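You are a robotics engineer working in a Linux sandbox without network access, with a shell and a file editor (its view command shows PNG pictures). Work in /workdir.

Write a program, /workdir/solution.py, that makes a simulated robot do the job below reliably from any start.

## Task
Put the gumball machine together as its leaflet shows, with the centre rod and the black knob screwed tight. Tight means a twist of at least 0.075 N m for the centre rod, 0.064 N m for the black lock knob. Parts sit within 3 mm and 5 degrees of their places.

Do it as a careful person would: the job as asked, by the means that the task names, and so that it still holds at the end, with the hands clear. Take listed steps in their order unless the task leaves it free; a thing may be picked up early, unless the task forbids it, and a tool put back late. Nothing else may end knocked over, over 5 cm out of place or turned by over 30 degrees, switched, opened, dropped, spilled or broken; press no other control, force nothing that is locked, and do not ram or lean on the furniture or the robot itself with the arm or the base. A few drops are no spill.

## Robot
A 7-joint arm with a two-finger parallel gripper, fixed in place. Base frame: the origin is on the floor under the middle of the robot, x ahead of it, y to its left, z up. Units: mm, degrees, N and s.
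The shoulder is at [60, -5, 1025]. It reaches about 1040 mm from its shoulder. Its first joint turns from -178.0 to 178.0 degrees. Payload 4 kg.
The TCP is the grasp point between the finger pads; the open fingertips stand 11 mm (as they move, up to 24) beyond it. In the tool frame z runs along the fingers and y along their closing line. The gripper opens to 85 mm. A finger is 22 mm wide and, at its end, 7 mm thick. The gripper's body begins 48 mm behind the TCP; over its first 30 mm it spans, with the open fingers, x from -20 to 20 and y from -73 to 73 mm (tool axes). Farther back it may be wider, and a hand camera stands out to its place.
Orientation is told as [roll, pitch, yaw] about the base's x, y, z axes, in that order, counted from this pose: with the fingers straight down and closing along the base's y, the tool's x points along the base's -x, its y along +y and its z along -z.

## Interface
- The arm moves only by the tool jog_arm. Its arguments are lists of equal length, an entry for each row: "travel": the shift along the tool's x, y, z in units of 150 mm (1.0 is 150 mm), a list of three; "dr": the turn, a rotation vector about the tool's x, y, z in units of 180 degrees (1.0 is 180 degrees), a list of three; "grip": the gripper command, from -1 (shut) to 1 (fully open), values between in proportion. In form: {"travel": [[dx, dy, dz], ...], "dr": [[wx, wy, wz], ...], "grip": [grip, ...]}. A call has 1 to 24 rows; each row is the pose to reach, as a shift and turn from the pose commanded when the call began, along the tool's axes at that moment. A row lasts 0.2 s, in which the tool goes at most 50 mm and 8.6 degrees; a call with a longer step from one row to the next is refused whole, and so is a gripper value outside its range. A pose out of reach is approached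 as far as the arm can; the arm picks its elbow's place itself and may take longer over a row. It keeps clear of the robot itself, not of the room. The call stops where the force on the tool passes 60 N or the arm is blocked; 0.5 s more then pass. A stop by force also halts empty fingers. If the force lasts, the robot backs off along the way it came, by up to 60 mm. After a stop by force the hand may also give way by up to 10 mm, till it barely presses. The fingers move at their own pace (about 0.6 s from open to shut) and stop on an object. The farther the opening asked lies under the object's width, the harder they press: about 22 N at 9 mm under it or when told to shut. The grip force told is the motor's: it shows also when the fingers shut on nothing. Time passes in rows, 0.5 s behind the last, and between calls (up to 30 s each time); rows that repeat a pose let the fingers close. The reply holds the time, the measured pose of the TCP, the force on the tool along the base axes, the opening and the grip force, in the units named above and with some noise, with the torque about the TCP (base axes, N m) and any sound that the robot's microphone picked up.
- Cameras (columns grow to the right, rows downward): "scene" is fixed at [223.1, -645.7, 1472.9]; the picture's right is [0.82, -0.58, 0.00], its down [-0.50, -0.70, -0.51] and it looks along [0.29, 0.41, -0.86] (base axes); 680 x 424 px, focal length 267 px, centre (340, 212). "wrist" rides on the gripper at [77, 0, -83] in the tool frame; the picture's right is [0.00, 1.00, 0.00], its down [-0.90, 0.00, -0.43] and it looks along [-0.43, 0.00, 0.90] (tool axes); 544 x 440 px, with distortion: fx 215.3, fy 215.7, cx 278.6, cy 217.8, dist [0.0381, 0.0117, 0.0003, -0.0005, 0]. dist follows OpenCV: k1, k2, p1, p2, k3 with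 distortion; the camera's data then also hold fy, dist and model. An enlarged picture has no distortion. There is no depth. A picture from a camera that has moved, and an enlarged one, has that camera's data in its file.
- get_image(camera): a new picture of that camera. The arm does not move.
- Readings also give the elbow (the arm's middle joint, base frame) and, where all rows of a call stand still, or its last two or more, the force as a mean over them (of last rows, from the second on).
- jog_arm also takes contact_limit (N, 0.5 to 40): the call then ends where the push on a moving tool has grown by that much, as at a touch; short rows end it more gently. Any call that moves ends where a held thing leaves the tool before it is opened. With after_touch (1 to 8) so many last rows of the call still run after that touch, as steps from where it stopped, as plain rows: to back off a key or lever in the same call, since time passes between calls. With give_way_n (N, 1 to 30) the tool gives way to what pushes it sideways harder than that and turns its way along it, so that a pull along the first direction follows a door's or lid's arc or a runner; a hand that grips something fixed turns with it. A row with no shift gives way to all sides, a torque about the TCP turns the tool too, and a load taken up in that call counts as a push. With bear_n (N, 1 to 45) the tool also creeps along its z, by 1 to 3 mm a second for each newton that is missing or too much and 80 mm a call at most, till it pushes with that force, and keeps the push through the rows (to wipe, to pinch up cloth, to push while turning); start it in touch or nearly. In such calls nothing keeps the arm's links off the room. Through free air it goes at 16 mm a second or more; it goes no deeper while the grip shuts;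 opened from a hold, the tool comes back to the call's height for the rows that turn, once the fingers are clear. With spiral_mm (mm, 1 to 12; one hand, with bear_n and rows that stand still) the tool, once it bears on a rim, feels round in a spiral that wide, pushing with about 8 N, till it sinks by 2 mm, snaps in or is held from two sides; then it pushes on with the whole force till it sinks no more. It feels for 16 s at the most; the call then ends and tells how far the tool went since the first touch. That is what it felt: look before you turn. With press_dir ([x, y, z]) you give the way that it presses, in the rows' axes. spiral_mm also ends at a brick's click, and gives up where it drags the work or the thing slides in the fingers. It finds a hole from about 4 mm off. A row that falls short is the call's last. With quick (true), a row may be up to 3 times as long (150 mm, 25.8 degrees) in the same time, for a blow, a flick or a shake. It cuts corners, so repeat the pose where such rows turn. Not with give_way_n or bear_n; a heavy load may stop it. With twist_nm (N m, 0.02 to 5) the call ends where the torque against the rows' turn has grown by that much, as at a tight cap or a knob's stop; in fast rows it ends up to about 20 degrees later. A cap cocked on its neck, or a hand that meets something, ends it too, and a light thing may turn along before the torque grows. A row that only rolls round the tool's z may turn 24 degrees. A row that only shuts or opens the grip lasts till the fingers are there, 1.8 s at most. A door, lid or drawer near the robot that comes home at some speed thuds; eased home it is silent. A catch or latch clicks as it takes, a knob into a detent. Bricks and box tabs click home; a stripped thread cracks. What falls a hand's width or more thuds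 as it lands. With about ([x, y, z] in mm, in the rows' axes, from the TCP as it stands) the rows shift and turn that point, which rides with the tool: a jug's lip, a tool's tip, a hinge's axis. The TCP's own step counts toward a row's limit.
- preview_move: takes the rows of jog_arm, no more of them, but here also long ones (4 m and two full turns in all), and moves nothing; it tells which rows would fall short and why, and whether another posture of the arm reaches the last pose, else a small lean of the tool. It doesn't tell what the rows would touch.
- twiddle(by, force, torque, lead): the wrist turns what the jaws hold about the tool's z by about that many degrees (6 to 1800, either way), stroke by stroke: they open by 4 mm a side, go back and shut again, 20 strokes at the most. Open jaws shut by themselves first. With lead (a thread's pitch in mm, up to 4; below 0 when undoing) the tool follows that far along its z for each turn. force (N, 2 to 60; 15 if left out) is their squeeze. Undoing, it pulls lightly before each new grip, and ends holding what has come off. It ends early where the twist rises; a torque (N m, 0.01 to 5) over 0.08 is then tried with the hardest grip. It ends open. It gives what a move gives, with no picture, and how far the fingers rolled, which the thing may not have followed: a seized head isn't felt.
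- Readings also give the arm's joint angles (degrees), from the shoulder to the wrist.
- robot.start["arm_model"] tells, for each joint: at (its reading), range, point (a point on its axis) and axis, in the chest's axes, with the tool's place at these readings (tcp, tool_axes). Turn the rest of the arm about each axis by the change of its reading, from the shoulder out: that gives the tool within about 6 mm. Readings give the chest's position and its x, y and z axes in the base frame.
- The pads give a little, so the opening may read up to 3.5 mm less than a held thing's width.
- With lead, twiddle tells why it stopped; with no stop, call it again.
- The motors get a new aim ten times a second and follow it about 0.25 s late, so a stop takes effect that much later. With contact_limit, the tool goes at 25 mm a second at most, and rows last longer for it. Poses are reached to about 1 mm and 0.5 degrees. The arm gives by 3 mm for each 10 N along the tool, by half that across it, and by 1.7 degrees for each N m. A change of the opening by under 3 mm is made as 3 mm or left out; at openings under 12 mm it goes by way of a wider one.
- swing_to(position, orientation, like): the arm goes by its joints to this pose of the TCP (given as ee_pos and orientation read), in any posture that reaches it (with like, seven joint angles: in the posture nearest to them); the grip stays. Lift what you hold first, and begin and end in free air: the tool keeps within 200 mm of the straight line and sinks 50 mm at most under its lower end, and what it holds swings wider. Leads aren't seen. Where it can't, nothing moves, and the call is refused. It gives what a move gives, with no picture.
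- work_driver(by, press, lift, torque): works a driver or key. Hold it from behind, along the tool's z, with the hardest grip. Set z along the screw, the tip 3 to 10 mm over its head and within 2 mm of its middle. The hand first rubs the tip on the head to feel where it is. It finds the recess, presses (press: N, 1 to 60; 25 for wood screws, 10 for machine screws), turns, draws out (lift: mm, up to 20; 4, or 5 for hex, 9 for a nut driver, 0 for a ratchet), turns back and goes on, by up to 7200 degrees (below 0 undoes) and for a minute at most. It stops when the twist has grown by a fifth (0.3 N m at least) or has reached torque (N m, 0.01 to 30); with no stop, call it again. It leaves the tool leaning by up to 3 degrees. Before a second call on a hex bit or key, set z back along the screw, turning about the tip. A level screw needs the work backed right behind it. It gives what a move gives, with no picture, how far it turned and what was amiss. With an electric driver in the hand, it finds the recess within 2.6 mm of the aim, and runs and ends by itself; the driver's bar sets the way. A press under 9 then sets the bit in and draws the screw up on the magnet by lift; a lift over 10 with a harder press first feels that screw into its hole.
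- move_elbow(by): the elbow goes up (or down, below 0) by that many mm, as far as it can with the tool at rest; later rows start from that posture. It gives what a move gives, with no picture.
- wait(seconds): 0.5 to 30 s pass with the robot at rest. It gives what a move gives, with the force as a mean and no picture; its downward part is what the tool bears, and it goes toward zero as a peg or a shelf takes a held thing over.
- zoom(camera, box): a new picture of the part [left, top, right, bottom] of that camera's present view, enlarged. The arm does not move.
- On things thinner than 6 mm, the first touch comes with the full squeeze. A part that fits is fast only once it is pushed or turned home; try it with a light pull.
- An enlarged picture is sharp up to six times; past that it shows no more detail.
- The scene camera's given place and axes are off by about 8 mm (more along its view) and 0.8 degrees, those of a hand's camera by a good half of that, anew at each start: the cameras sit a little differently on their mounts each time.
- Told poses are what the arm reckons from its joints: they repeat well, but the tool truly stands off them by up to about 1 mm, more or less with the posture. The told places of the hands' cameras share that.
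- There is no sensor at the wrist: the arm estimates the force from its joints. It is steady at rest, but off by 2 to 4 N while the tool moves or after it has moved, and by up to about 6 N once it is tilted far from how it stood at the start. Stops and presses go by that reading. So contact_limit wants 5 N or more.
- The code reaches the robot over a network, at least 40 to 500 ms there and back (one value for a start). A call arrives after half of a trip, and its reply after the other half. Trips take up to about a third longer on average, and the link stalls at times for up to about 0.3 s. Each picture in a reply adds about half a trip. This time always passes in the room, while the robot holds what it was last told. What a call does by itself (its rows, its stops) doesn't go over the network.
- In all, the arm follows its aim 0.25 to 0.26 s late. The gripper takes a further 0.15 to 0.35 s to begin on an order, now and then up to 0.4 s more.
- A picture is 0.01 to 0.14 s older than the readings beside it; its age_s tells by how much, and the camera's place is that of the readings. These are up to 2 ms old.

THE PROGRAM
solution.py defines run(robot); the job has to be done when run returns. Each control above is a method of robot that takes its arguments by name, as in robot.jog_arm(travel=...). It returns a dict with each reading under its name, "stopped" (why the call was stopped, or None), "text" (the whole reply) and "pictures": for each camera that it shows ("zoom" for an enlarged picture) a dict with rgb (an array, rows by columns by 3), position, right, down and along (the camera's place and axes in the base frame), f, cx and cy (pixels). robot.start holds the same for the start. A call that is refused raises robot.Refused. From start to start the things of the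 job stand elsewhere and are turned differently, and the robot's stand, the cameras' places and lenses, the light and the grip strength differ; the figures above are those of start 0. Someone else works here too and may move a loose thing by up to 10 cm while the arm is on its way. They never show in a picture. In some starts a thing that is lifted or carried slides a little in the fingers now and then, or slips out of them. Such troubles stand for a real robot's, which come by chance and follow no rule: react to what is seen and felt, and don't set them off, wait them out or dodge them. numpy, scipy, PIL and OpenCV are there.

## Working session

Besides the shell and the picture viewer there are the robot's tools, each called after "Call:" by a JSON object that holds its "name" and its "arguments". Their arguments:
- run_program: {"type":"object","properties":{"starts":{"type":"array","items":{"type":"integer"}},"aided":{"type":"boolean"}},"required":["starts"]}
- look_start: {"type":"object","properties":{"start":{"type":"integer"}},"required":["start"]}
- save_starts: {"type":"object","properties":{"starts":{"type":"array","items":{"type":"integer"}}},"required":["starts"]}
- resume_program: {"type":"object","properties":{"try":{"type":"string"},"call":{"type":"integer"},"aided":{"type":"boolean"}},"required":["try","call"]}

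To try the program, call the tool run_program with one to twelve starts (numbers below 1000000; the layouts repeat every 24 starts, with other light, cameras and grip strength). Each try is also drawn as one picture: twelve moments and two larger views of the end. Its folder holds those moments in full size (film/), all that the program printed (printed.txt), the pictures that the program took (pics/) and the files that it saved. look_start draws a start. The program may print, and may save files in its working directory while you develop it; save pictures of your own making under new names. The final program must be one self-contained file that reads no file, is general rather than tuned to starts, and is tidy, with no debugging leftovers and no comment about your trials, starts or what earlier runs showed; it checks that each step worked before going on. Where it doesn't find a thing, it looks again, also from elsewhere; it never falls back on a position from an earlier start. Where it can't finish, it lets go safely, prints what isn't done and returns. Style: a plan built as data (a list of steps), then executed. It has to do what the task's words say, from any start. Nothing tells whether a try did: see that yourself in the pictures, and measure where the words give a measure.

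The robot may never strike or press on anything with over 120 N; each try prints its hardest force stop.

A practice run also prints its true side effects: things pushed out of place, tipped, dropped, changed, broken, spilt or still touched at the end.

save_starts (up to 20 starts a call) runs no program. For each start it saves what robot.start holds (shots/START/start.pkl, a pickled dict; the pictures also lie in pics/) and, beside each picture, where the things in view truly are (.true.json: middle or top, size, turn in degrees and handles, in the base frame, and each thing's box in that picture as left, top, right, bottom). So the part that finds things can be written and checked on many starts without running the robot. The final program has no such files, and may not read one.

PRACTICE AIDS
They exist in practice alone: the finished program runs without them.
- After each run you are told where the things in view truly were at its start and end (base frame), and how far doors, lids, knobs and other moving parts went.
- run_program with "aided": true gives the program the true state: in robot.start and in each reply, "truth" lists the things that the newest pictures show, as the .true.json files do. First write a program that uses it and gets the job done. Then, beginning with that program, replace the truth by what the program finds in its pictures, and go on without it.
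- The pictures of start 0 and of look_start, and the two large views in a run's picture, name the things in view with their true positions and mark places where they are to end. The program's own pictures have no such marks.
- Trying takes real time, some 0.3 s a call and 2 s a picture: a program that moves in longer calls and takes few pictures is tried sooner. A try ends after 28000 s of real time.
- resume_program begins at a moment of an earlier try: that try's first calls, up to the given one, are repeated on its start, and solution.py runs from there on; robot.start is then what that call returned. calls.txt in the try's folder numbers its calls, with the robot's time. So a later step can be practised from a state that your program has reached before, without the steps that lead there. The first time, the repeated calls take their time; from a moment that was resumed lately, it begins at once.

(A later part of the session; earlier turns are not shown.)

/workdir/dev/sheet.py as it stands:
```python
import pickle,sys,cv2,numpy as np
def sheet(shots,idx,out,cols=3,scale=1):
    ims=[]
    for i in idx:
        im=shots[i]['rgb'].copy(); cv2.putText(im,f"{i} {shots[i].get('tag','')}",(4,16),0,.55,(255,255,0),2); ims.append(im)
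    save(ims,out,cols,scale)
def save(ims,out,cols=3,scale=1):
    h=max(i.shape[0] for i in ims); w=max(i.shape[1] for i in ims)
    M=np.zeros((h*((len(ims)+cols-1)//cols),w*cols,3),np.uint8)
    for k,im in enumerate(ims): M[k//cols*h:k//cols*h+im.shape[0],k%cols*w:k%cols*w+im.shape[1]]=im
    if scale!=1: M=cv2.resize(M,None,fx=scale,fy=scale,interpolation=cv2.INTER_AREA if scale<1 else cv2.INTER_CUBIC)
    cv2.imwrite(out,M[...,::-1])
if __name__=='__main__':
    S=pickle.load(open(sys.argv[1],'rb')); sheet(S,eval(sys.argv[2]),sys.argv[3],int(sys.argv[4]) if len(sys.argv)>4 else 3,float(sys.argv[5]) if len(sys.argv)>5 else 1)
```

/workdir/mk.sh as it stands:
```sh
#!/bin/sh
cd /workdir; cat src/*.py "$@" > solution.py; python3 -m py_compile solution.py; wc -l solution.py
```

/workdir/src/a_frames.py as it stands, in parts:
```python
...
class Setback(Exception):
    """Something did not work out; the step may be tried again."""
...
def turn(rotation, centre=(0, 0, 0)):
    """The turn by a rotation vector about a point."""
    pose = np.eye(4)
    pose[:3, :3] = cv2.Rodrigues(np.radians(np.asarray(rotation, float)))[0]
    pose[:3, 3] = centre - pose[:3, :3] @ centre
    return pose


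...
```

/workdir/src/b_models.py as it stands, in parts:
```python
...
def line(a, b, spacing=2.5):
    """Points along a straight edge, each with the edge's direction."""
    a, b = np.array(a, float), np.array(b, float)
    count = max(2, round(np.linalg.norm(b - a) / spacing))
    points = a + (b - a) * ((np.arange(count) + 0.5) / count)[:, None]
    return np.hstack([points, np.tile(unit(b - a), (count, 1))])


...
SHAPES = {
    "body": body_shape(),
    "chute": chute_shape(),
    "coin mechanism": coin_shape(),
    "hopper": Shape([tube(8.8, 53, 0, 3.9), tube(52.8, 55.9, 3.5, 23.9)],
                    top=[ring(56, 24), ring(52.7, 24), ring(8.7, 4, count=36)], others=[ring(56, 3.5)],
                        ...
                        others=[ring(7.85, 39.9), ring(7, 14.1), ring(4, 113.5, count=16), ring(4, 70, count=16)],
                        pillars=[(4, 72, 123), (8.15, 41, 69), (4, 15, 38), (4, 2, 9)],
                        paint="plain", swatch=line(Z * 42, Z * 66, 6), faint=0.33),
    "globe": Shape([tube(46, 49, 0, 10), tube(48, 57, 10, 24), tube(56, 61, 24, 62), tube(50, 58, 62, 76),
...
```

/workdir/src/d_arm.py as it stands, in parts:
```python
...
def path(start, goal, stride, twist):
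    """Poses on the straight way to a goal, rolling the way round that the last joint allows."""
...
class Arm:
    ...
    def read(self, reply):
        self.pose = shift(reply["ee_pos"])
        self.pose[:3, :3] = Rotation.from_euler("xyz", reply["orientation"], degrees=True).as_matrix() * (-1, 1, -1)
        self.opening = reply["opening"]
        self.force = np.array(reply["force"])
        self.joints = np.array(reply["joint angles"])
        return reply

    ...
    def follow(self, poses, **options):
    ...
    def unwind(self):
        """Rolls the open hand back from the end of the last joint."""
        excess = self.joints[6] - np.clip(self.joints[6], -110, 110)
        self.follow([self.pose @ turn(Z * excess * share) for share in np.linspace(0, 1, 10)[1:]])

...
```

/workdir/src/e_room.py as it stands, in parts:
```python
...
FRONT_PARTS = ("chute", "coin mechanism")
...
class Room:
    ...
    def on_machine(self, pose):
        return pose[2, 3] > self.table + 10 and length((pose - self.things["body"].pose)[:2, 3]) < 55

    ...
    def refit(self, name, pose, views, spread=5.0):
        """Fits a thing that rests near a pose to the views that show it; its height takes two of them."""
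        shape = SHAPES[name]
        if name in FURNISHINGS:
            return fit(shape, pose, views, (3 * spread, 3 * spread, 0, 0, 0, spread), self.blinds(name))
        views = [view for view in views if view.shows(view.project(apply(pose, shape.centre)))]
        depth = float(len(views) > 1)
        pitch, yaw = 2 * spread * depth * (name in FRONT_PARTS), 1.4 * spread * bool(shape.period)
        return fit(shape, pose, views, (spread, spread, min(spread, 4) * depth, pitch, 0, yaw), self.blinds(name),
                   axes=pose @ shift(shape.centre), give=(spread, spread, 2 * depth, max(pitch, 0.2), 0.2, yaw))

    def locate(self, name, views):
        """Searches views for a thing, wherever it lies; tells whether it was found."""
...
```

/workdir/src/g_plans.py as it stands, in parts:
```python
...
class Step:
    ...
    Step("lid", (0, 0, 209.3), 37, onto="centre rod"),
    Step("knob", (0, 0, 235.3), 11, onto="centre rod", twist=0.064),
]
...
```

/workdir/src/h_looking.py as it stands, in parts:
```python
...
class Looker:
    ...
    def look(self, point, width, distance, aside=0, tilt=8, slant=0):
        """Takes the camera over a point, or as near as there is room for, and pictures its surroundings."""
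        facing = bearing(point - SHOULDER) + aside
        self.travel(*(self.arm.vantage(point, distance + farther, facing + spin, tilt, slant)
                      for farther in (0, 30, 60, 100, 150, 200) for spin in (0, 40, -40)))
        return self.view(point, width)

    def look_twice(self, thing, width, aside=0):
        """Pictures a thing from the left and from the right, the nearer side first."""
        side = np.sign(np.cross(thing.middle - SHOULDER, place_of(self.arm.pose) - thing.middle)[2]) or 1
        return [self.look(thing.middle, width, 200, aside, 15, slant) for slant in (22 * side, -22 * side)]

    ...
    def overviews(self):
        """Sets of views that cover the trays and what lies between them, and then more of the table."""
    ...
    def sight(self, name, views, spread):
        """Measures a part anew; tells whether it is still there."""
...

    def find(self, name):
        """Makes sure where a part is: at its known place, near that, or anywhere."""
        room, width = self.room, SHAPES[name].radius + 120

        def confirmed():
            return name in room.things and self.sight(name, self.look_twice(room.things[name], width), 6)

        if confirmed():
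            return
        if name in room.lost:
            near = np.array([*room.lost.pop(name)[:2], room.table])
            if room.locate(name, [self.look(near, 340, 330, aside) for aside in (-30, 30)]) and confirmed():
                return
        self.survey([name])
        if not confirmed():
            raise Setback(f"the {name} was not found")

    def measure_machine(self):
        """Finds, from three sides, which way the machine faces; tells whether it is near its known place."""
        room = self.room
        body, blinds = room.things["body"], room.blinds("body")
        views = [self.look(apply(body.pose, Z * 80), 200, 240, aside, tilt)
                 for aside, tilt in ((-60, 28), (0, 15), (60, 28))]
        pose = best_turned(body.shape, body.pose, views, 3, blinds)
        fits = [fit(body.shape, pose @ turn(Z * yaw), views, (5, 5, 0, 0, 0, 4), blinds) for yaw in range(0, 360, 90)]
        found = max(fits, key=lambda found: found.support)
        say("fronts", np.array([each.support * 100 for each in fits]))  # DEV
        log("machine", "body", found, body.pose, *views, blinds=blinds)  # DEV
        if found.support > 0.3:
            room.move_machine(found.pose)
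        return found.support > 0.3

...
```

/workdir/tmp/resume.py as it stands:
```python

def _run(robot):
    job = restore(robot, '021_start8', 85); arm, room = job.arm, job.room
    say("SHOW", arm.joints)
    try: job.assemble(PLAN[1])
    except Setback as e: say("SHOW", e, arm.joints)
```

View /workdir/runs/025_start5/film.png

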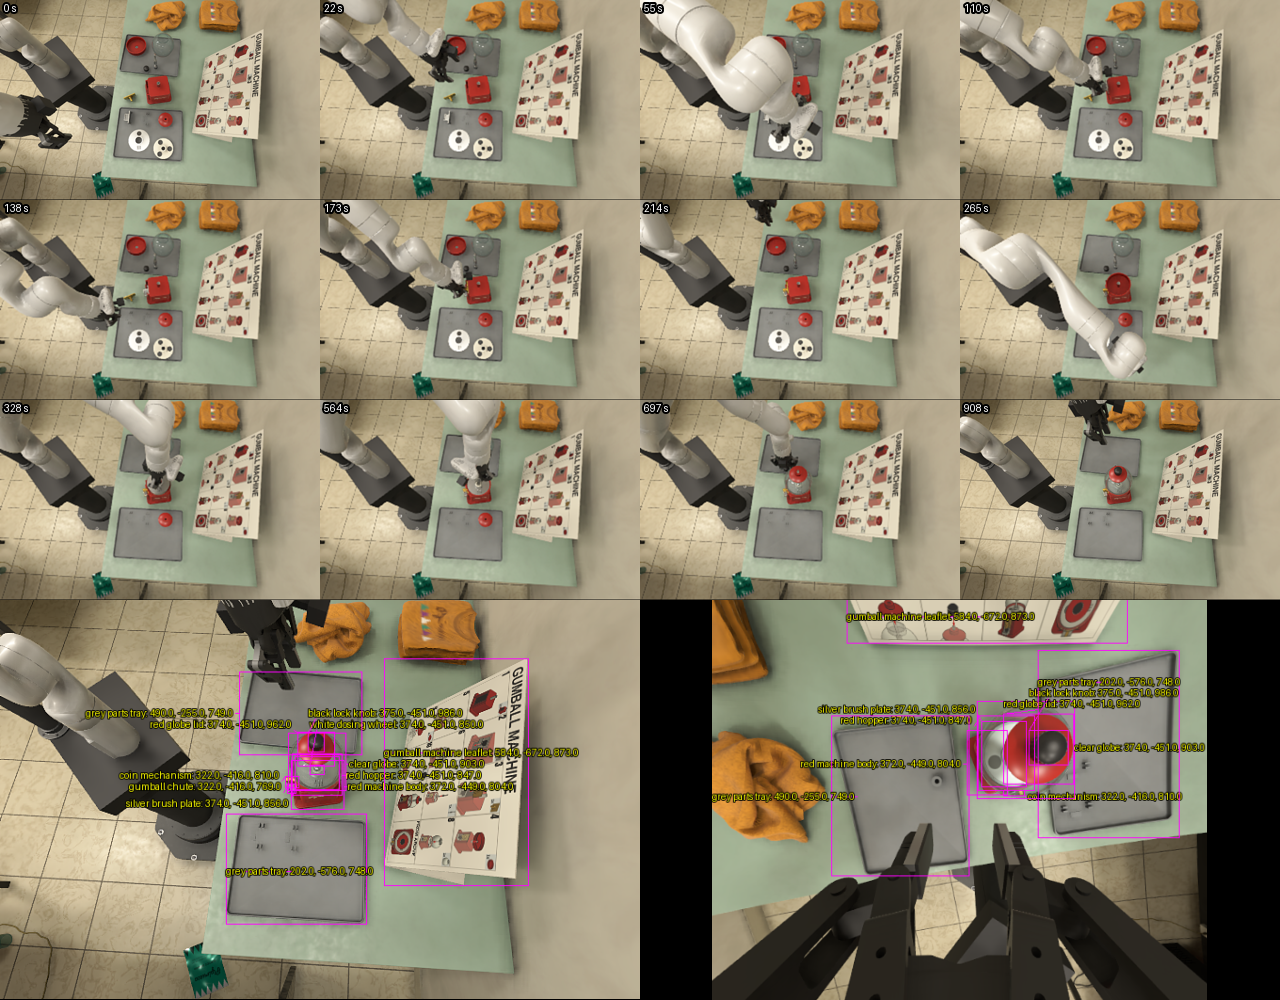

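```bash
cd /workdir && cat > dev/ed.py <<'EOF'
def sub(f,a,b):
    f='/workdir/src/'+[x for x in __import__('os').listdir('/workdir/src') if x.startswith(f)][0] if len(f)==1 else f
    s=open(f).read(); assert s.count(a)==1,(f,s.count(a),a); open(f,'w').write(s.replace(a,b,1))
def between(f,a,b,new):
    f='/workdir/src/'+[x for x in __import__('os').listdir('/workdir/src') if x.startswith(f)][0] if len(f)==1 else f
    s=open(f).read(); i=s.index(a); j=s.index(b,i) if b else len(s); open(f,'w').write(s[:i]+new+s[j:])
EOF
python3 - <<'EOF'
exec(open('/workdir/dev/ed.py').read())
sub('b','''(4, 2, 9)],
                        paint="plain", swatch=line(Z * 42, Z * 66, 6), faint=0.33),''','''(4, 2, 9)], faint=0.33),''')
sub('e','''        pitch, yaw = 2 * spread * depth * (name in FRONT_PARTS), 1.4 * spread * bool(shape.period)
''','''        pitch = 2 * spread * depth * (name in FRONT_PARTS and not self.on_machine(pose))
        yaw = 1.4 * spread * bool(shape.period)
''')
sub('e','''        return pose[2, 3] > self.table + 10 and''','''        return pose[2, 3] > self.table + 9 and''')
sub('g','Step("knob", (0, 0, 235.3), 11,','Step("knob", (0, 0, 236.6), 9.7,')
between('h','    def find(self','    def measure_machine','''    def find(self, name):
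        """Makes sure where a part is: at its known place, near that, or anywhere."""
        room, width = self.room, SHAPES[name].radius + 120

        def confirmed():
            return name in room.things and self.sight(name, self.look_twice(room.things[name], width), 6)

        def searches():
            if name in room.lost:
                near = np.array([*room.lost[name][:2], room.table])
                yield [self.look(near, 380, 340, 0, 12, slant) for slant in (15, -15)]
            yield from self.overviews()

        if not confirmed() and not any(room.locate(name, views) and confirmed() for views in searches()):
            raise Setback(f"the {name} was not found")

''')
sub('d','''        self.follow([self.pose @ turn(Z * excess * share) for share in np.linspace(0, 1, 10)[1:]])''','''        if excess:
            self.follow([self.pose @ turn(Z * excess * share) for share in np.linspace(0, 1, 10)[1:]])''')
EOF
./mk.sh dev/tail.py
```

```text
1886 solution.py
```

Call:
{"name": "run_program", "arguments": {"starts": [6,7,9,10,11,12]}}

```text
start 6: the program ran to its end; ended at 1033 s after 407 calls; force stops 0; side effects: none; picture: runs/026_start6/film.png
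truly, at the start (base frame, mm): red machine body middle [380.0, -590.0, 804.0], turned 30.0 degrees; gumball chute middle [280.0, -455.0, 757.0], turned -55.0 degrees; coin mechanism middle [217.0, -487.0, 762.0], turned 156.0 degrees; red hopper middle [472.0, -350.0, 756.0], turned -47.0 degrees; white dosing wheel middle [179.0, -754.0, 755.0], turned -40.0 degrees; silver brush plate middle [83.0, -641.0, 751.0], turned -163.0 degrees; clear globe middle [571.0, -457.0, 796.0], turned -135.0 degrees; red globe lid middle [267.0, -687.0, 757.0], turned -135.0 degrees; centre rod middle [468.0, -473.0, 812.0], turned -136.0 degrees; black lock knob middle [412.0, -433.0, 753.0], turned 141.0 degrees; grey parts tray middle [166.0, -682.0, 748.0], turned -135.0 degrees
truly, at the end (base frame, mm): red machine body middle [355.0, -552.0, 804.0], turned -151.0 degrees; gumball chute middle [326.0, -500.0, 769.0], turned -151.0 degrees; coin mechanism middle [326.0, -500.0, 810.0], turned -151.0 degrees; red hopper middle [357.0, -554.0, 847.0], turned -62.0 degrees; silver brush plate middle [357.0, -554.0, 856.0], turned -151.0 degrees; clear globe middle [357.0, -555.0, 903.0], turned -151.0 degrees; red globe lid middle [357.0, -555.0, 962.0], turned -121.0 degrees; black lock knob middle [357.0, -555.0, 986.0], turned 24.0 degrees; grey parts tray middle [498.0, -396.0, 749.0], turned -136.0 degrees; gumball machine leaflet middle [584.0, -733.0, 873.0], turned -128.0 degrees
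[36] shove 2.7 [-20.  30.   0.] -150.7 0.0
[70] SETBACK the chute cannot be set aside
[79] SETBACK the chute cannot be set aside
[88] SETBACK the chute cannot be set aside
FINISHED
real 1850 cpu 61 MB 210

start 7: the program ran to its end; ended at 890 s after 396 calls; force stops 0; side effects: none; picture: runs/026_start7/film.png
truly, at the start (base frame, mm): red machine body middle [300.0, -572.0, 804.0], turned -141.0 degrees; gumball chute middle [92.0, -586.0, 761.0], turned 53.0 degrees; coin mechanism middle [210.0, -433.0, 762.0], turned -158.0 degrees; red hopper middle [384.0, -324.0, 756.0], turned -1.0 degrees; white dosing wheel middle [170.0, -817.0, 755.0], turned -86.0 degrees; silver brush plate middle [40.0, -695.0, 751.0], turned -135.0 degrees; clear globe middle [523.0, -437.0, 796.0], turned 173.0 degrees; red globe lid middle [246.0, -713.0, 758.0], turned 180.0 degrees; centre rod middle [402.0, -484.0, 812.0], turned -136.0 degrees; black lock knob middle [445.0, -527.0, 753.0], turned -59.0 degrees
truly, at the end (base frame, mm): red machine body middle [299.0, -571.0, 804.0], turned -142.0 degrees; gumball chute middle [262.0, -524.0, 769.0], turned -142.0 degrees; coin mechanism middle [262.0, -524.0, 810.0], turned -142.0 degrees; red hopper middle [301.0, -574.0, 847.0], turned -23.0 degrees; silver brush plate middle [301.0, -574.0, 856.0], turned -142.0 degrees; clear globe middle [301.0, -573.0, 903.0], turned 151.0 degrees; red globe lid middle [301.0, -574.0, 962.0], turned -174.0 degrees; black lock knob middle [301.0, -574.0, 986.0], turned -62.0 degrees; grey parts tray middle [131.0, -718.0, 748.0], turned -135.0 degrees; grey parts tray middle [431.0, -406.0, 749.0], turned -136.0 degrees
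truly, parts that move: drawer lock key turns from 0 (shut) to 90 (open) degrees: 0 at the start, 0 to 0 on the way, 0 at the end
[50] SETBACK the fingers did not get hold of the chute
[61] aside chute [ 361.6 -453.5  744.4] False
FINISHED
real 1802 cpu 48 MB 206

start 9: the program ran to its end; ended at 1619 s after 665 calls; force stops 0; side effects: none; picture: runs/026_start9/film.png
truly, at the start (base frame, mm): red machine body middle [396.0, -467.0, 804.0], turned -135.0 degrees; gumball chute middle [324.0, -367.0, 757.0], turned 114.0 degrees; coin mechanism middle [441.0, -568.0, 762.0], turned -90.0 degrees; red hopper middle [510.0, -208.0, 756.0], turned -139.0 degrees; white dosing wheel middle [256.0, -707.0, 755.0], turned -136.0 degrees; silver brush plate middle [168.0, -610.0, 751.0], turned -136.0 degrees; clear globe middle [609.0, -321.0, 796.0], turned -139.0 degrees; red globe lid middle [323.0, -603.0, 757.0], turned 103.0 degrees; centre rod middle [505.0, -376.0, 812.0], turned -139.0 degrees; black lock knob middle [530.0, -418.0, 753.0], turned 179.0 degrees; grey parts tray middle [258.0, -635.0, 748.0], turned -136.0 degrees
truly, at the end (base frame, mm): red machine body middle [396.0, -467.0, 804.0], turned -135.0 degrees; red hopper middle [399.0, -469.0, 847.0], turned -169.0 degrees; silver brush plate middle [398.0, -469.0, 856.0], turned -135.0 degrees; clear globe middle [399.0, -469.0, 903.0], turned -169.0 degrees; red globe lid middle [398.0, -469.0, 962.0], turned 103.0 degrees; black lock knob middle [398.0, -469.0, 993.0], turned 95.0 degrees; orange t-shirt middle [780.0, -155.0, 766.0], its own corners (two of the hem, then the upper outer ends) [[798.0, -148.0, 741.0], [733.0, -131.0, 741.0], [692.0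, -120.0, 745.0], [878.0, -159.0, 741.0]], the middle of its top edge [698.0, -74.0, 741.0], 24% lying open; grey parts tray middle [538.0, -300.0, 749.0], turned -139.0 degrees; yellow plug middle [909.0, -30.0, 748.0], turned -135.0 degrees; folded orange t-shirt middle [986.0, -374.0, 792.0], turned -135.0 degrees; folded orange t-shirt middle [995.0, -384.0, 771.0], turned -134.0 degrees; yellow lead middle [923.0, 33.0, 743.0]; folded orange t-shirt middle [991.0, -375.0, 750.0], turned -136.0 degrees
truly, parts that move: drawer lock key turns from 0 (shut) to 90 (open) degrees: 0 at the start, 0 to 0 on the way, 0 at the end; cash drawer slides from 0 (shut) to 270 (open) mm: 108 at the start, 108 to 108 on the way, 108 at the end
[45] aside chute [ 466.1 -336.7  744.5] False
[110] aside coin mechanism [ 474.2 -331.7  744.5] False
[408] SETBACK the knob did not come tight in its place
[438] SETBACK the machine is not where it was
[497] SETBACK the knob was not found
[560] SETBACK the knob was not found
[611] SETBACK the knob was not found
[665] SETBACK the knob was not found
ine 1700, in fetch
    self.find(step.part)
    ~~~~~~~~~^^^^^^^^^^^
  File "solution.py", line 1471, in find
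    raise Setback(f"the {name} was not found")
<run_path>.Setback: the knob was not found

real 2967 cpu 88 MB 225

start 10: the program ran to its end; ended at 39 s after 19 calls; force stops 0; side effects: none; picture: runs/026_start10/film.png
truly, at the start (base frame, mm): red machine body middle [378.0, -445.0, 804.0], turned -150.0 degrees; gumball chute middle [283.0, -341.0, 757.0], turned -81.0 degrees; coin mechanism middle [231.0, -509.0, 767.0], turned -135.0 degrees; red hopper middle [474.0, -179.0, 756.0], turned -133.0 degrees; white dosing wheel middle [200.0, -648.0, 755.0], turned -135.0 degrees; silver brush plate middle [111.0, -554.0, 751.0], turned -135.0 degrees; clear globe middle [584.0, -282.0, 796.0], turned -133.0 degrees; red globe lid middle [303.0, -581.0, 757.0], turned -135.0 degrees; centre rod middle [486.0, -347.0, 812.0], turned -133.0 degrees; black lock knob middle [402.0, -287.0, 753.0], turned -31.0 degrees; grey parts tray middle [202.0, -576.0, 748.0], turned -135.0 degrees
truly, at the end (base frame, mm): red machine body middle [443.0, -516.0, 804.0], turned -153.0 degrees; gumball chute middle [283.0, -341.0, 757.0], turned -81.0 degrees; coin mechanism middle [231.0, -509.0, 767.0], turned -135.0 degrees; red hopper middle [474.0, -179.0, 756.0], turned -133.0 degrees; white dosing wheel middle [200.0, -648.0, 755.0], turned -135.0 degrees; silver brush plate middle [111.0, -554.0, 751.0], turned -135.0 degrees; clear globe middle [584.0, -282.0, 796.0], turned -133.0 degrees; red globe lid middle [303.0, -581.0, 757.0], turned -135.0 degrees; black lock knob middle [402.0, -287.0, 753.0], turned -31.0 degrees; grey parts tray middle [202.0, -576.0, 748.0], turned -135.0 degrees; gumball machine leaflet middle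 [506.0, -727.0, 873.0], turned -140.0 degrees; grey parts tray middle [511.0, -269.0, 749.0], turned -133.0 degrees
elf.calibrate()
    ~~~~~~~~~~~~~~^^
  File "solution.py", line 1407, in calibrate
    raise Setback("the pictures of the body do not agree")
<run_path>.Setback: the pictures of the body do not agree

real 49 cpu 6 MB 199

start 11: the program ran to its end; ended at 960 s after 366 calls; force stops 0; side effects: none; picture: runs/026_start11/film.png
truly, at the start (base frame, mm): red machine body middle [410.0, -492.0, 804.0], turned -132.0 degrees; gumball chute middle [317.0, -341.0, 757.0], turned 161.0 degrees; coin mechanism middle [253.0, -513.0, 766.0], turned -154.0 degrees; red hopper middle [511.0, -218.0, 756.0], turned -136.0 degrees; white dosing wheel middle [217.0, -668.0, 755.0], turned -42.0 degrees; silver brush plate middle [118.0, -581.0, 751.0], turned -122.0 degrees; clear globe middle [615.0, -326.0, 796.0], turned -136.0 degrees; red globe lid middle [325.0, -599.0, 757.0], turned 1.0 degrees; centre rod middle [514.0, -386.0, 812.0], turned -136.0 degrees; black lock knob middle [482.0, -347.0, 753.0], turned -169.0 degrees; grey parts tray middle [237.0, -612.0, 748.0], turned -135.0 degrees; grey parts tray middle [543.0, -309.0, 749.0], turned -136.0 degrees
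truly, at the end (base frame, mm): red machine body middle [410.0, -492.0, 804.0], turned -133.0 degrees; gumball chute middle [365.0, -452.0, 769.0], turned -133.0 degrees; coin mechanism middle [366.0, -452.0, 810.0], turned -133.0 degrees; red hopper middle [412.0, -495.0, 847.0], turned -164.0 degrees; silver brush plate middle [411.0, -494.0, 856.0], turned -133.0 degrees; clear globe middle [412.0, -495.0, 903.0], turned -164.0 degrees; red globe lid middle [411.0, -494.0, 962.0], turned 4.0 degrees; centre rod middle [412.0, -494.0, 923.0], turned -149.0 degrees; black lock knob middle [412.0, -494.0, 986.0], turned 176.0 degrees; grey parts tray middle [543.0, -309.0, 749.0], turned -136.0 degrees; gumball machine leaflet middle [682.0, -617.0, 873.0], turned -139.0 degrees; grey parts tray middle [237.0, -612.0, 748.0], turned -135.0 degrees
FINISHED
real 1796 cpu 65 MB 201

start 12: the program ran to its end; ended at 33 s after 18 calls; force stops 0; side effects: none; picture: runs/026_start12/film.png
truly, at the start (base frame, mm): red machine body middle [352.0, -553.0, 804.0], turned 50.0 degrees; gumball chute middle [255.0, -464.0, 757.0], turned -63.0 degrees; coin mechanism middle [164.0, -568.0, 767.0], turned 104.0 degrees; red hopper middle [443.0, -299.0, 756.0], turned -135.0 degrees; white dosing wheel middle [202.0, -796.0, 755.0], turned -84.0 degrees; silver brush plate middle [76.0, -660.0, 751.0], turned -135.0 degrees; clear globe middle [571.0, -422.0, 796.0], turned -150.0 degrees; red globe lid middle [270.0, -659.0, 758.0], turned 103.0 degrees; centre rod middle [448.0, -467.0, 812.0], turned -135.0 degrees; black lock knob middle [374.0, -386.0, 753.0], turned -39.0 degrees; grey parts tray middle [166.0, -682.0, 748.0],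 turned -135.0 degrees; grey parts tray middle [476.0, -390.0, 749.0], turned -135.0 degrees
truly, at the end (base frame, mm): red machine body middle [381.0, -610.0, 804.0], turned 50.0 degrees; gumball chute middle [255.0, -464.0, 757.0], turned -63.0 degrees; coin mechanism middle [164.0, -568.0, 767.0], turned 104.0 degrees; red hopper middle [443.0, -299.0, 756.0], turned -135.0 degrees; white dosing wheel middle [202.0, -796.0, 755.0], turned -84.0 degrees; silver brush plate middle [76.0, -660.0, 751.0], turned -135.0 degrees; clear globe middle [571.0, -422.0, 796.0], turned -150.0 degrees; red globe lid middle [270.0, -659.0, 758.0], turned 103.0 degrees; centre rod middle [448.0, -467.0, 812.0], turned -135.0 degrees; black lock knob middle [374.0, -386.0, 753.0], turned -39.0 degrees; grey parts tray middle [166.0, -682.0, 748.0], turned -135.0 degrees; grey parts tray middle [476.0, -390.0, 749.0], turned -135.0 degrees; gumball machine leaflet middle [539.0, -794.0, 873.0], turned -127.0 degrees
elf.calibrate()
    ~~~~~~~~~~~~~~^^
  File "solution.py", line 1407, in calibrate
    raise Setback("the pictures of the body do not agree")
<run_path>.Setback: the pictures of the body do not agree

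real 42 cpu 6 MB 200
```

```bash
cd /workdir && dev/L 026_start10; dev/L 026_start12; dev/L 026_start6 30 110;  dev/L 026_start9 385 460; cat runs/026_start10/calls.txt | paste -sd' '; rm -f tmp/a.png; python3 - <<'EOF'
import cv2,glob,numpy as np,sys
sys.path.insert(0,'/workdir/dev')
from sheet import save
ims=[]
for r in ('026_start10','026_start12'):
    ims+=[cv2.resize(cv2.imread(f)[...,::-1],(272,220)) for f in sorted(glob.glob(f'/workdir/runs/{r}/pics/*zoom*.png'))[:7]]
save(ims,'/workdir/tmp/a.png',7)
EOF
```

```text
[2] swing_to [-58  19  -2  69   1  92   0]
[4] body body sup 0.59 seen 1.00 d [0. 0. 0.] rot [0. 0. 0.]
---
[2] swing_to [-61  19   2  69  -1  92   1]
[4] body body sup 0.62 seen 1.00 d [0. 0. 0.] rot [0. 0. 0.]
---
[36] workability inf
[36] shove 2.7 [-20.  30.   0.] -150.7 0.0
[39] mark body sup 0.42 seen 1.00 d [ 0.1 -0.5 -0. ] rot [-0.  0.  0.]
[45] closed -0.1 off [ 0.1 -0.3  0.1] False
[46] slid [ 1.1 -1.1  0.9] [ 2.7 -6.2 -5.1]
[49] shoved [-2.1  1.5  2.9] [ -0.3  -1.9 -14.1]
[60] fronts [63.4 51.4 52.  50.1]
[60] machine body sup 0.63 seen 1.00 d [ 0.3  1.4 -0. ] rot [-0. -0.  0.]
[60] workability 0.1
[60] == chute
[65] sight chute sup 0.60 seen 1.00 d [-1.1 -0.5  0.6] rot [-1.7  2.  -0.3]
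[70] sight chute sup 0.65 seen 1.00 d [-0.2  0.3  0.5] rot [ 0.3 -0.2  0. ]
[70] SETBACK the chute cannot be set aside
[74] sight chute sup 0.62 seen 1.00 d [ 0.  -0.  -0.5] rot [-0.1  0.2  0. ]
[79] sight chute sup 0.63 seen 1.00 d [-0.1 -0.2 -0. ] rot [-0.  0.  0.]
[79] SETBACK the chute cannot be set aside
[83] sight chute sup 0.64 seen 1.00 d [ 0.3 -0.1  0.2] rot [ 0.  -0.1  0.1]
[88] sight chute sup 0.60 seen 1.00 d [-0.1  0.1  0.1] rot [-0.1  0.1 -0.1]
[88] SETBACK the chute cannot be set aside
[92] sight chute sup 0.65 seen 1.00 d [-0.2  0.5 -0. ] rot [ 0.1 -0.1  0. ]
[92] grasp 4.9 roll 117.7 tilt 26.0
[96] sight chute sup 0.76 seen 1.00 d [-0.5 -0.3 -0.1] rot [0.1 0.1 0.1]
[102] closed 0.0 off [-0.1  0.1 -0.5] False
[104] held chute sup 0.68 seen 1.00 d [-0.2  0.7 -0.3] rot [ 0.7 -0.1  0.1]
[107] mark body sup 0.53 seen 1.00 d [-0.  -0.3 -0. ] rot [ 0. -0. -0.]
[109] held chute sup 0.68 seen 1.00 d [ 0.  -0.3 -0.3] rot [-0.7  0.1 -0.1]
---
[389] closed 0.4 off [-0.4 -0.  -0.2] False
[391] held knob sup 0.60 seen 0.89 d [-0.4  0.2  0.1] rot [ 0.3 -0.6 -0. ]
[394] mark centr sup 0.58 seen 0.53 d [-0.3  0.  -0. ] rot [ 0. -0. -0.]
[396] held knob sup 0.59 seen 0.88 d [ 0.4 -0.5  0.8] rot [-0.6  1.5 -2. ]
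[402] down to 7.1 force [ 1.6 -0.1 -0.7]
[403] held knob sup 0.56 seen 0.89 d [ 0.  -0.2 -0.1] rot [ 0.5  0.5 -0. ]
[404] twiddle 890.0 None 1007.1
[405] twiddle 720.0 None 1006.0
[406] twiddle 512.0 the twist at the wrist rose to the torque asked for 1006.0
[406] screwed True 3.9 [ -38.7   41.    36.4   59.4  -24.6   85.8 -108.1]
[408] SETBACK the knob did not come tight in its place
[413] sight knob sup 0.63 seen 1.00 d [ 1.3  0.6 -5.9] rot [-0.1  0.2  0. ]
[413] grasp 0.0 roll -4.3 tilt 0.0
[416] sight knob sup 0.65 seen 1.00 d [-0.2  0.  -0. ] rot [-0.1  0.1  0. ]
[422] closed 0.7 off [ 0.  -0.  -0.2] False
[423] twiddle -720.0 None 1002.9
[424] twiddle -720.0 None 1004.7
[425] twiddle -710.0 it has come off its thread and is still held 1012.6
[427] held knob sup 0.19 seen 0.70 d [ 0.1 -0.2 -0.1] rot [ 2.9 -1.4 -0.2]
[427] held knob sup 0.55 seen 0.86 d [ -0.2   1.2 -12.1] rot [ 0.2 -2.7  0.5]
[429] mark centr sup 0.14 seen 0.48 d [-3.8 -2.  -0. ] rot [-0.  0.  0.]
[431] seek hoppe sup 0.43 seen 1.00 d [-5.   6.6 -0. ] rot [-0. -0.  0.]
[438] fronts [20.8 15.  31.4 17.4]
[438] machine body sup 0.31 seen 0.32 d [ 4.7 -7.  -0. ] rot [ 0.   0.  -0.5]
[438] SETBACK the machine is not where it was
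---
1 0.2 s get_image 2 7.6 s swing_to 3 9.3 s jog_arm 4 9.6 s zoom 5 13.3 s jog_arm 6 13.7 s zoom 7 17.3 s jog_arm 8 17.7 s zoom 9 19.1 s move_elbow 10 22.1 s jog_arm 11 22.5 s zoom 12 24.2 s move_elbow 13 27.5 s jog_arm 14 27.9 s zoom 15 31.4 s jog_arm 16 31.7 s zoom 17 34.9 s move_elbow 18 38.0 s jog_arm 19 38.4 s zoom
```

View /workdir/tmp/a.png

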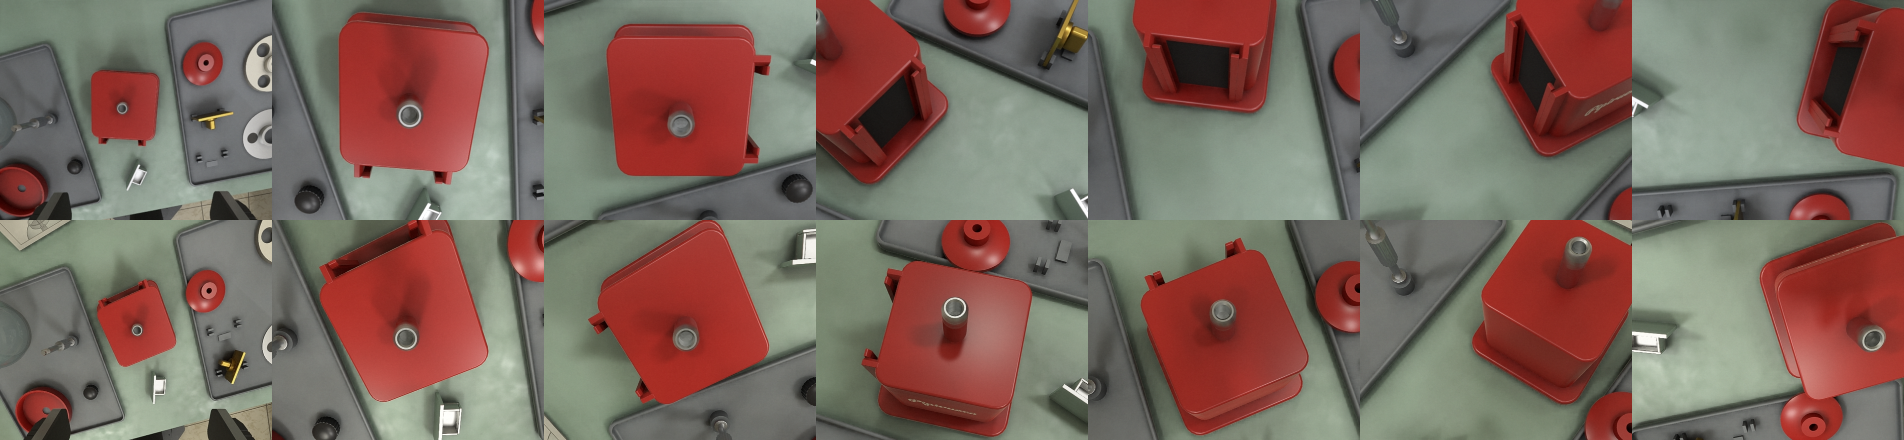

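```bash
cd /workdir; ls; wc -l src/*.py; cat mk.sh; cat dev/tail.py; cat dev/L; cat dev/r.sh
```

```text
__pycache__
dev
mk.sh
mont.py
pics
runs
shots
solution.py
src
start0
tmp
  115 src/a_frames.py
  304 src/b_models.py
  342 src/c_vision.py
  172 src/d_arm.py
  121 src/e_room.py
   66 src/f_grasps.py
  183 src/g_plans.py
  201 src/h_looking.py
  157 src/i_handling.py
  161 src/j_assembly.py
 1822 total
#!/bin/sh
cd /workdir; cat src/*.py "$@" > solution.py; python3 -m py_compile solution.py; wc -l solution.py


import pickle, time, traceback
np.set_printoptions(suppress=True, precision=1, linewidth=170)
_LOG, _STATE, _CALLS, _OUT = [], {}, [0], open('log.txt', 'w')
def say(*a):
    words = [f"[{_CALLS[0]}]", *[round(float(x), 1) if isinstance(x, (float, np.floating)) else x for x in a]]
    print(*words, file=_OUT, flush=True)
    if a[0] in ("SETBACK", "STOP", "SOUND", "aside", "shove", "SHOW", "REACH", "STRAIGHTEN"): print(*words)
def _key(shape): return [k for k, s in SHAPES.items() if s is shape][0]
def log(kind, name, found, before, *views, blinds=()):
    c = SHAPES[name].centre
    say(kind, name[:5], f"sup {found.support:.2f} seen {found.seen:.2f} d", apply(found.pose, c) - apply(before, c), "rot", rotation_of(found.pose @ inverse(before)))
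    for view in views:
        _LOG.append(dict(call=_CALLS[0], kind=kind, name=name, pose=found.pose, before=before, support=found.support, png=cv2.imencode('.png', view.rgb)[1], lens=view.lens, camera=view.camera, tool=view.tool, opening=view.opening,
                     blinds=[(_key(b[0]), b[1], b[2]) for b in blinds] + ([(_key(view.load.shape), view.load.pose, 1.0)] if view.load and view.load.shape is not SHAPES[name] and not view.load.shape.ball else [])))
class _Counted:
    def __init__(self, robot): self._r = robot; self.start = robot.start; self.Refused = robot.Refused
    def __getattr__(self, k):
        f = getattr(self._r, k)
        def call(**kw):
            _CALLS[0] += 1
            r = f(**kw)
            if k in ("move_elbow", "swing_to"): say(k, np.round(r["joint angles"]).astype(int))
            if k == "twiddle": say("twiddle", r["fingers rolled"], r["stopped"], r["ee_pos"][2])
            elif r.get("stopped"): say("STOP" if "contact_limit" not in kw or not ("touch" in r["stopped"] or "as much as was asked" in r["stopped"]) else "touch", k, r["stopped"][:60], "F", r["force"], "J", np.round(r["joint angles"]).astype(int))
            if k == "jog_arm" and "out of reach" in r["text"]: say("REACH", np.round(r["joint angles"]).astype(int), r["ee_pos"], r["orientation"], [l[:400] for l in r["text"].split("\n") if "out of reach" in l])
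            extra = [l for l in r["text"].split("\n") if "sound" in l or "heard" in l]
            if extra: say("SOUND", extra)
            return r
        return call
_run = run
def run(robot):
    t = time.time()
    try:
        _run(_Counted(robot))
        print("FINISHED")
    except Exception:
        print(traceback.format_exc()[-200:]); traceback.print_exc(file=_OUT)
    pickle.dump(dict(log=_LOG, **_STATE), open('log.pkl', 'wb'))
    print('real', round(time.time() - t), 'cpu', round(time.process_time()), 'MB', __import__('resource').getrusage(0).ru_maxrss // 1024)
def keep(job):
    _STATE.setdefault('states', {})[_CALLS[0]] = dict(mount=job.arm.mount, lens=job.arm.lens, grip=job.arm.grip, table=job.room.table, machine=list(job.room.machine), clutter=job.room.clutter, lost=dict(job.room.lost),
        things={k: t.pose.copy() for k, t in job.room.things.items()}, load=job.load and (job.load.name, job.load.pose.copy(), [g.hand is job.load.grasp.hand for g in GRASPS[job.load.name]].index(True)))
def restore(robot, run, call):
    s = pickle.load(open(f'/workdir/runs/{run}/log.pkl', 'rb'))['states'][call]
    robot.start = dict(robot.start, pictures=dict(wrist=s['lens']))
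    job = Assembler(robot); _CALLS[0] = call
    job.arm.mount, job.arm.grip, job.room.table, job.room.machine, job.room.clutter, job.room.lost = (s[k] for k in ('mount', 'grip', 'table', 'machine', 'clutter', 'lost'))
    job.room.things = {k: Thing(SHAPES[k], p) for k, p in s['things'].items()}
    job.load = s['load'] and Load(SHAPES[s['load'][0]], s['load'][1], s['load'][0], GRASPS[s['load'][0]][s['load'][2]])
    return job
def _kept(name):
    f = getattr(Assembler, name)
    def g(self, *a, **k):
        keep(self); say("state", name)
        return f(self, *a, **k)
    setattr(Assembler, name, g)
for _n in ('assemble', 'station_body', 'approach', 'recover'): _kept(_n)
def _go(job):
    if len(job.room.machine) == 1 and not job.load: job.persist(job.station_body)
    for step in PLAN[len(job.room.machine) - 1:]:
        say("==", step.part)
        job.persist(job.assemble, step)
#!/bin/sh
# L RUN [from to]: the run's log
grep -v "REACH.*row 1.\]\|move_elbow\|touch jog\|state\|^  \|Trace\|<run" /workdir/runs/$1/log.txt | awk -F'[][]' -v a=${2:-0} -v b=${3:-9999} '$2>=a && $2<=b' | cut -c1-${4:-130}; echo ---
#!/bin/sh
# r.sh RUN CALL [file with extra code using job]: builds a solution that resumes
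cd /workdir
{ echo; echo "def _run(robot):"; echo "    job = restore(robot, '$1', $2); arm, room = job.arm, job.room"; 
if [ -n "$3" ]; then sed 's/^/    /' "$3"; else echo "    _go(job)"; fi; } > tmp/resume.py
./mk.sh dev/tail.py tmp/resume.py
```

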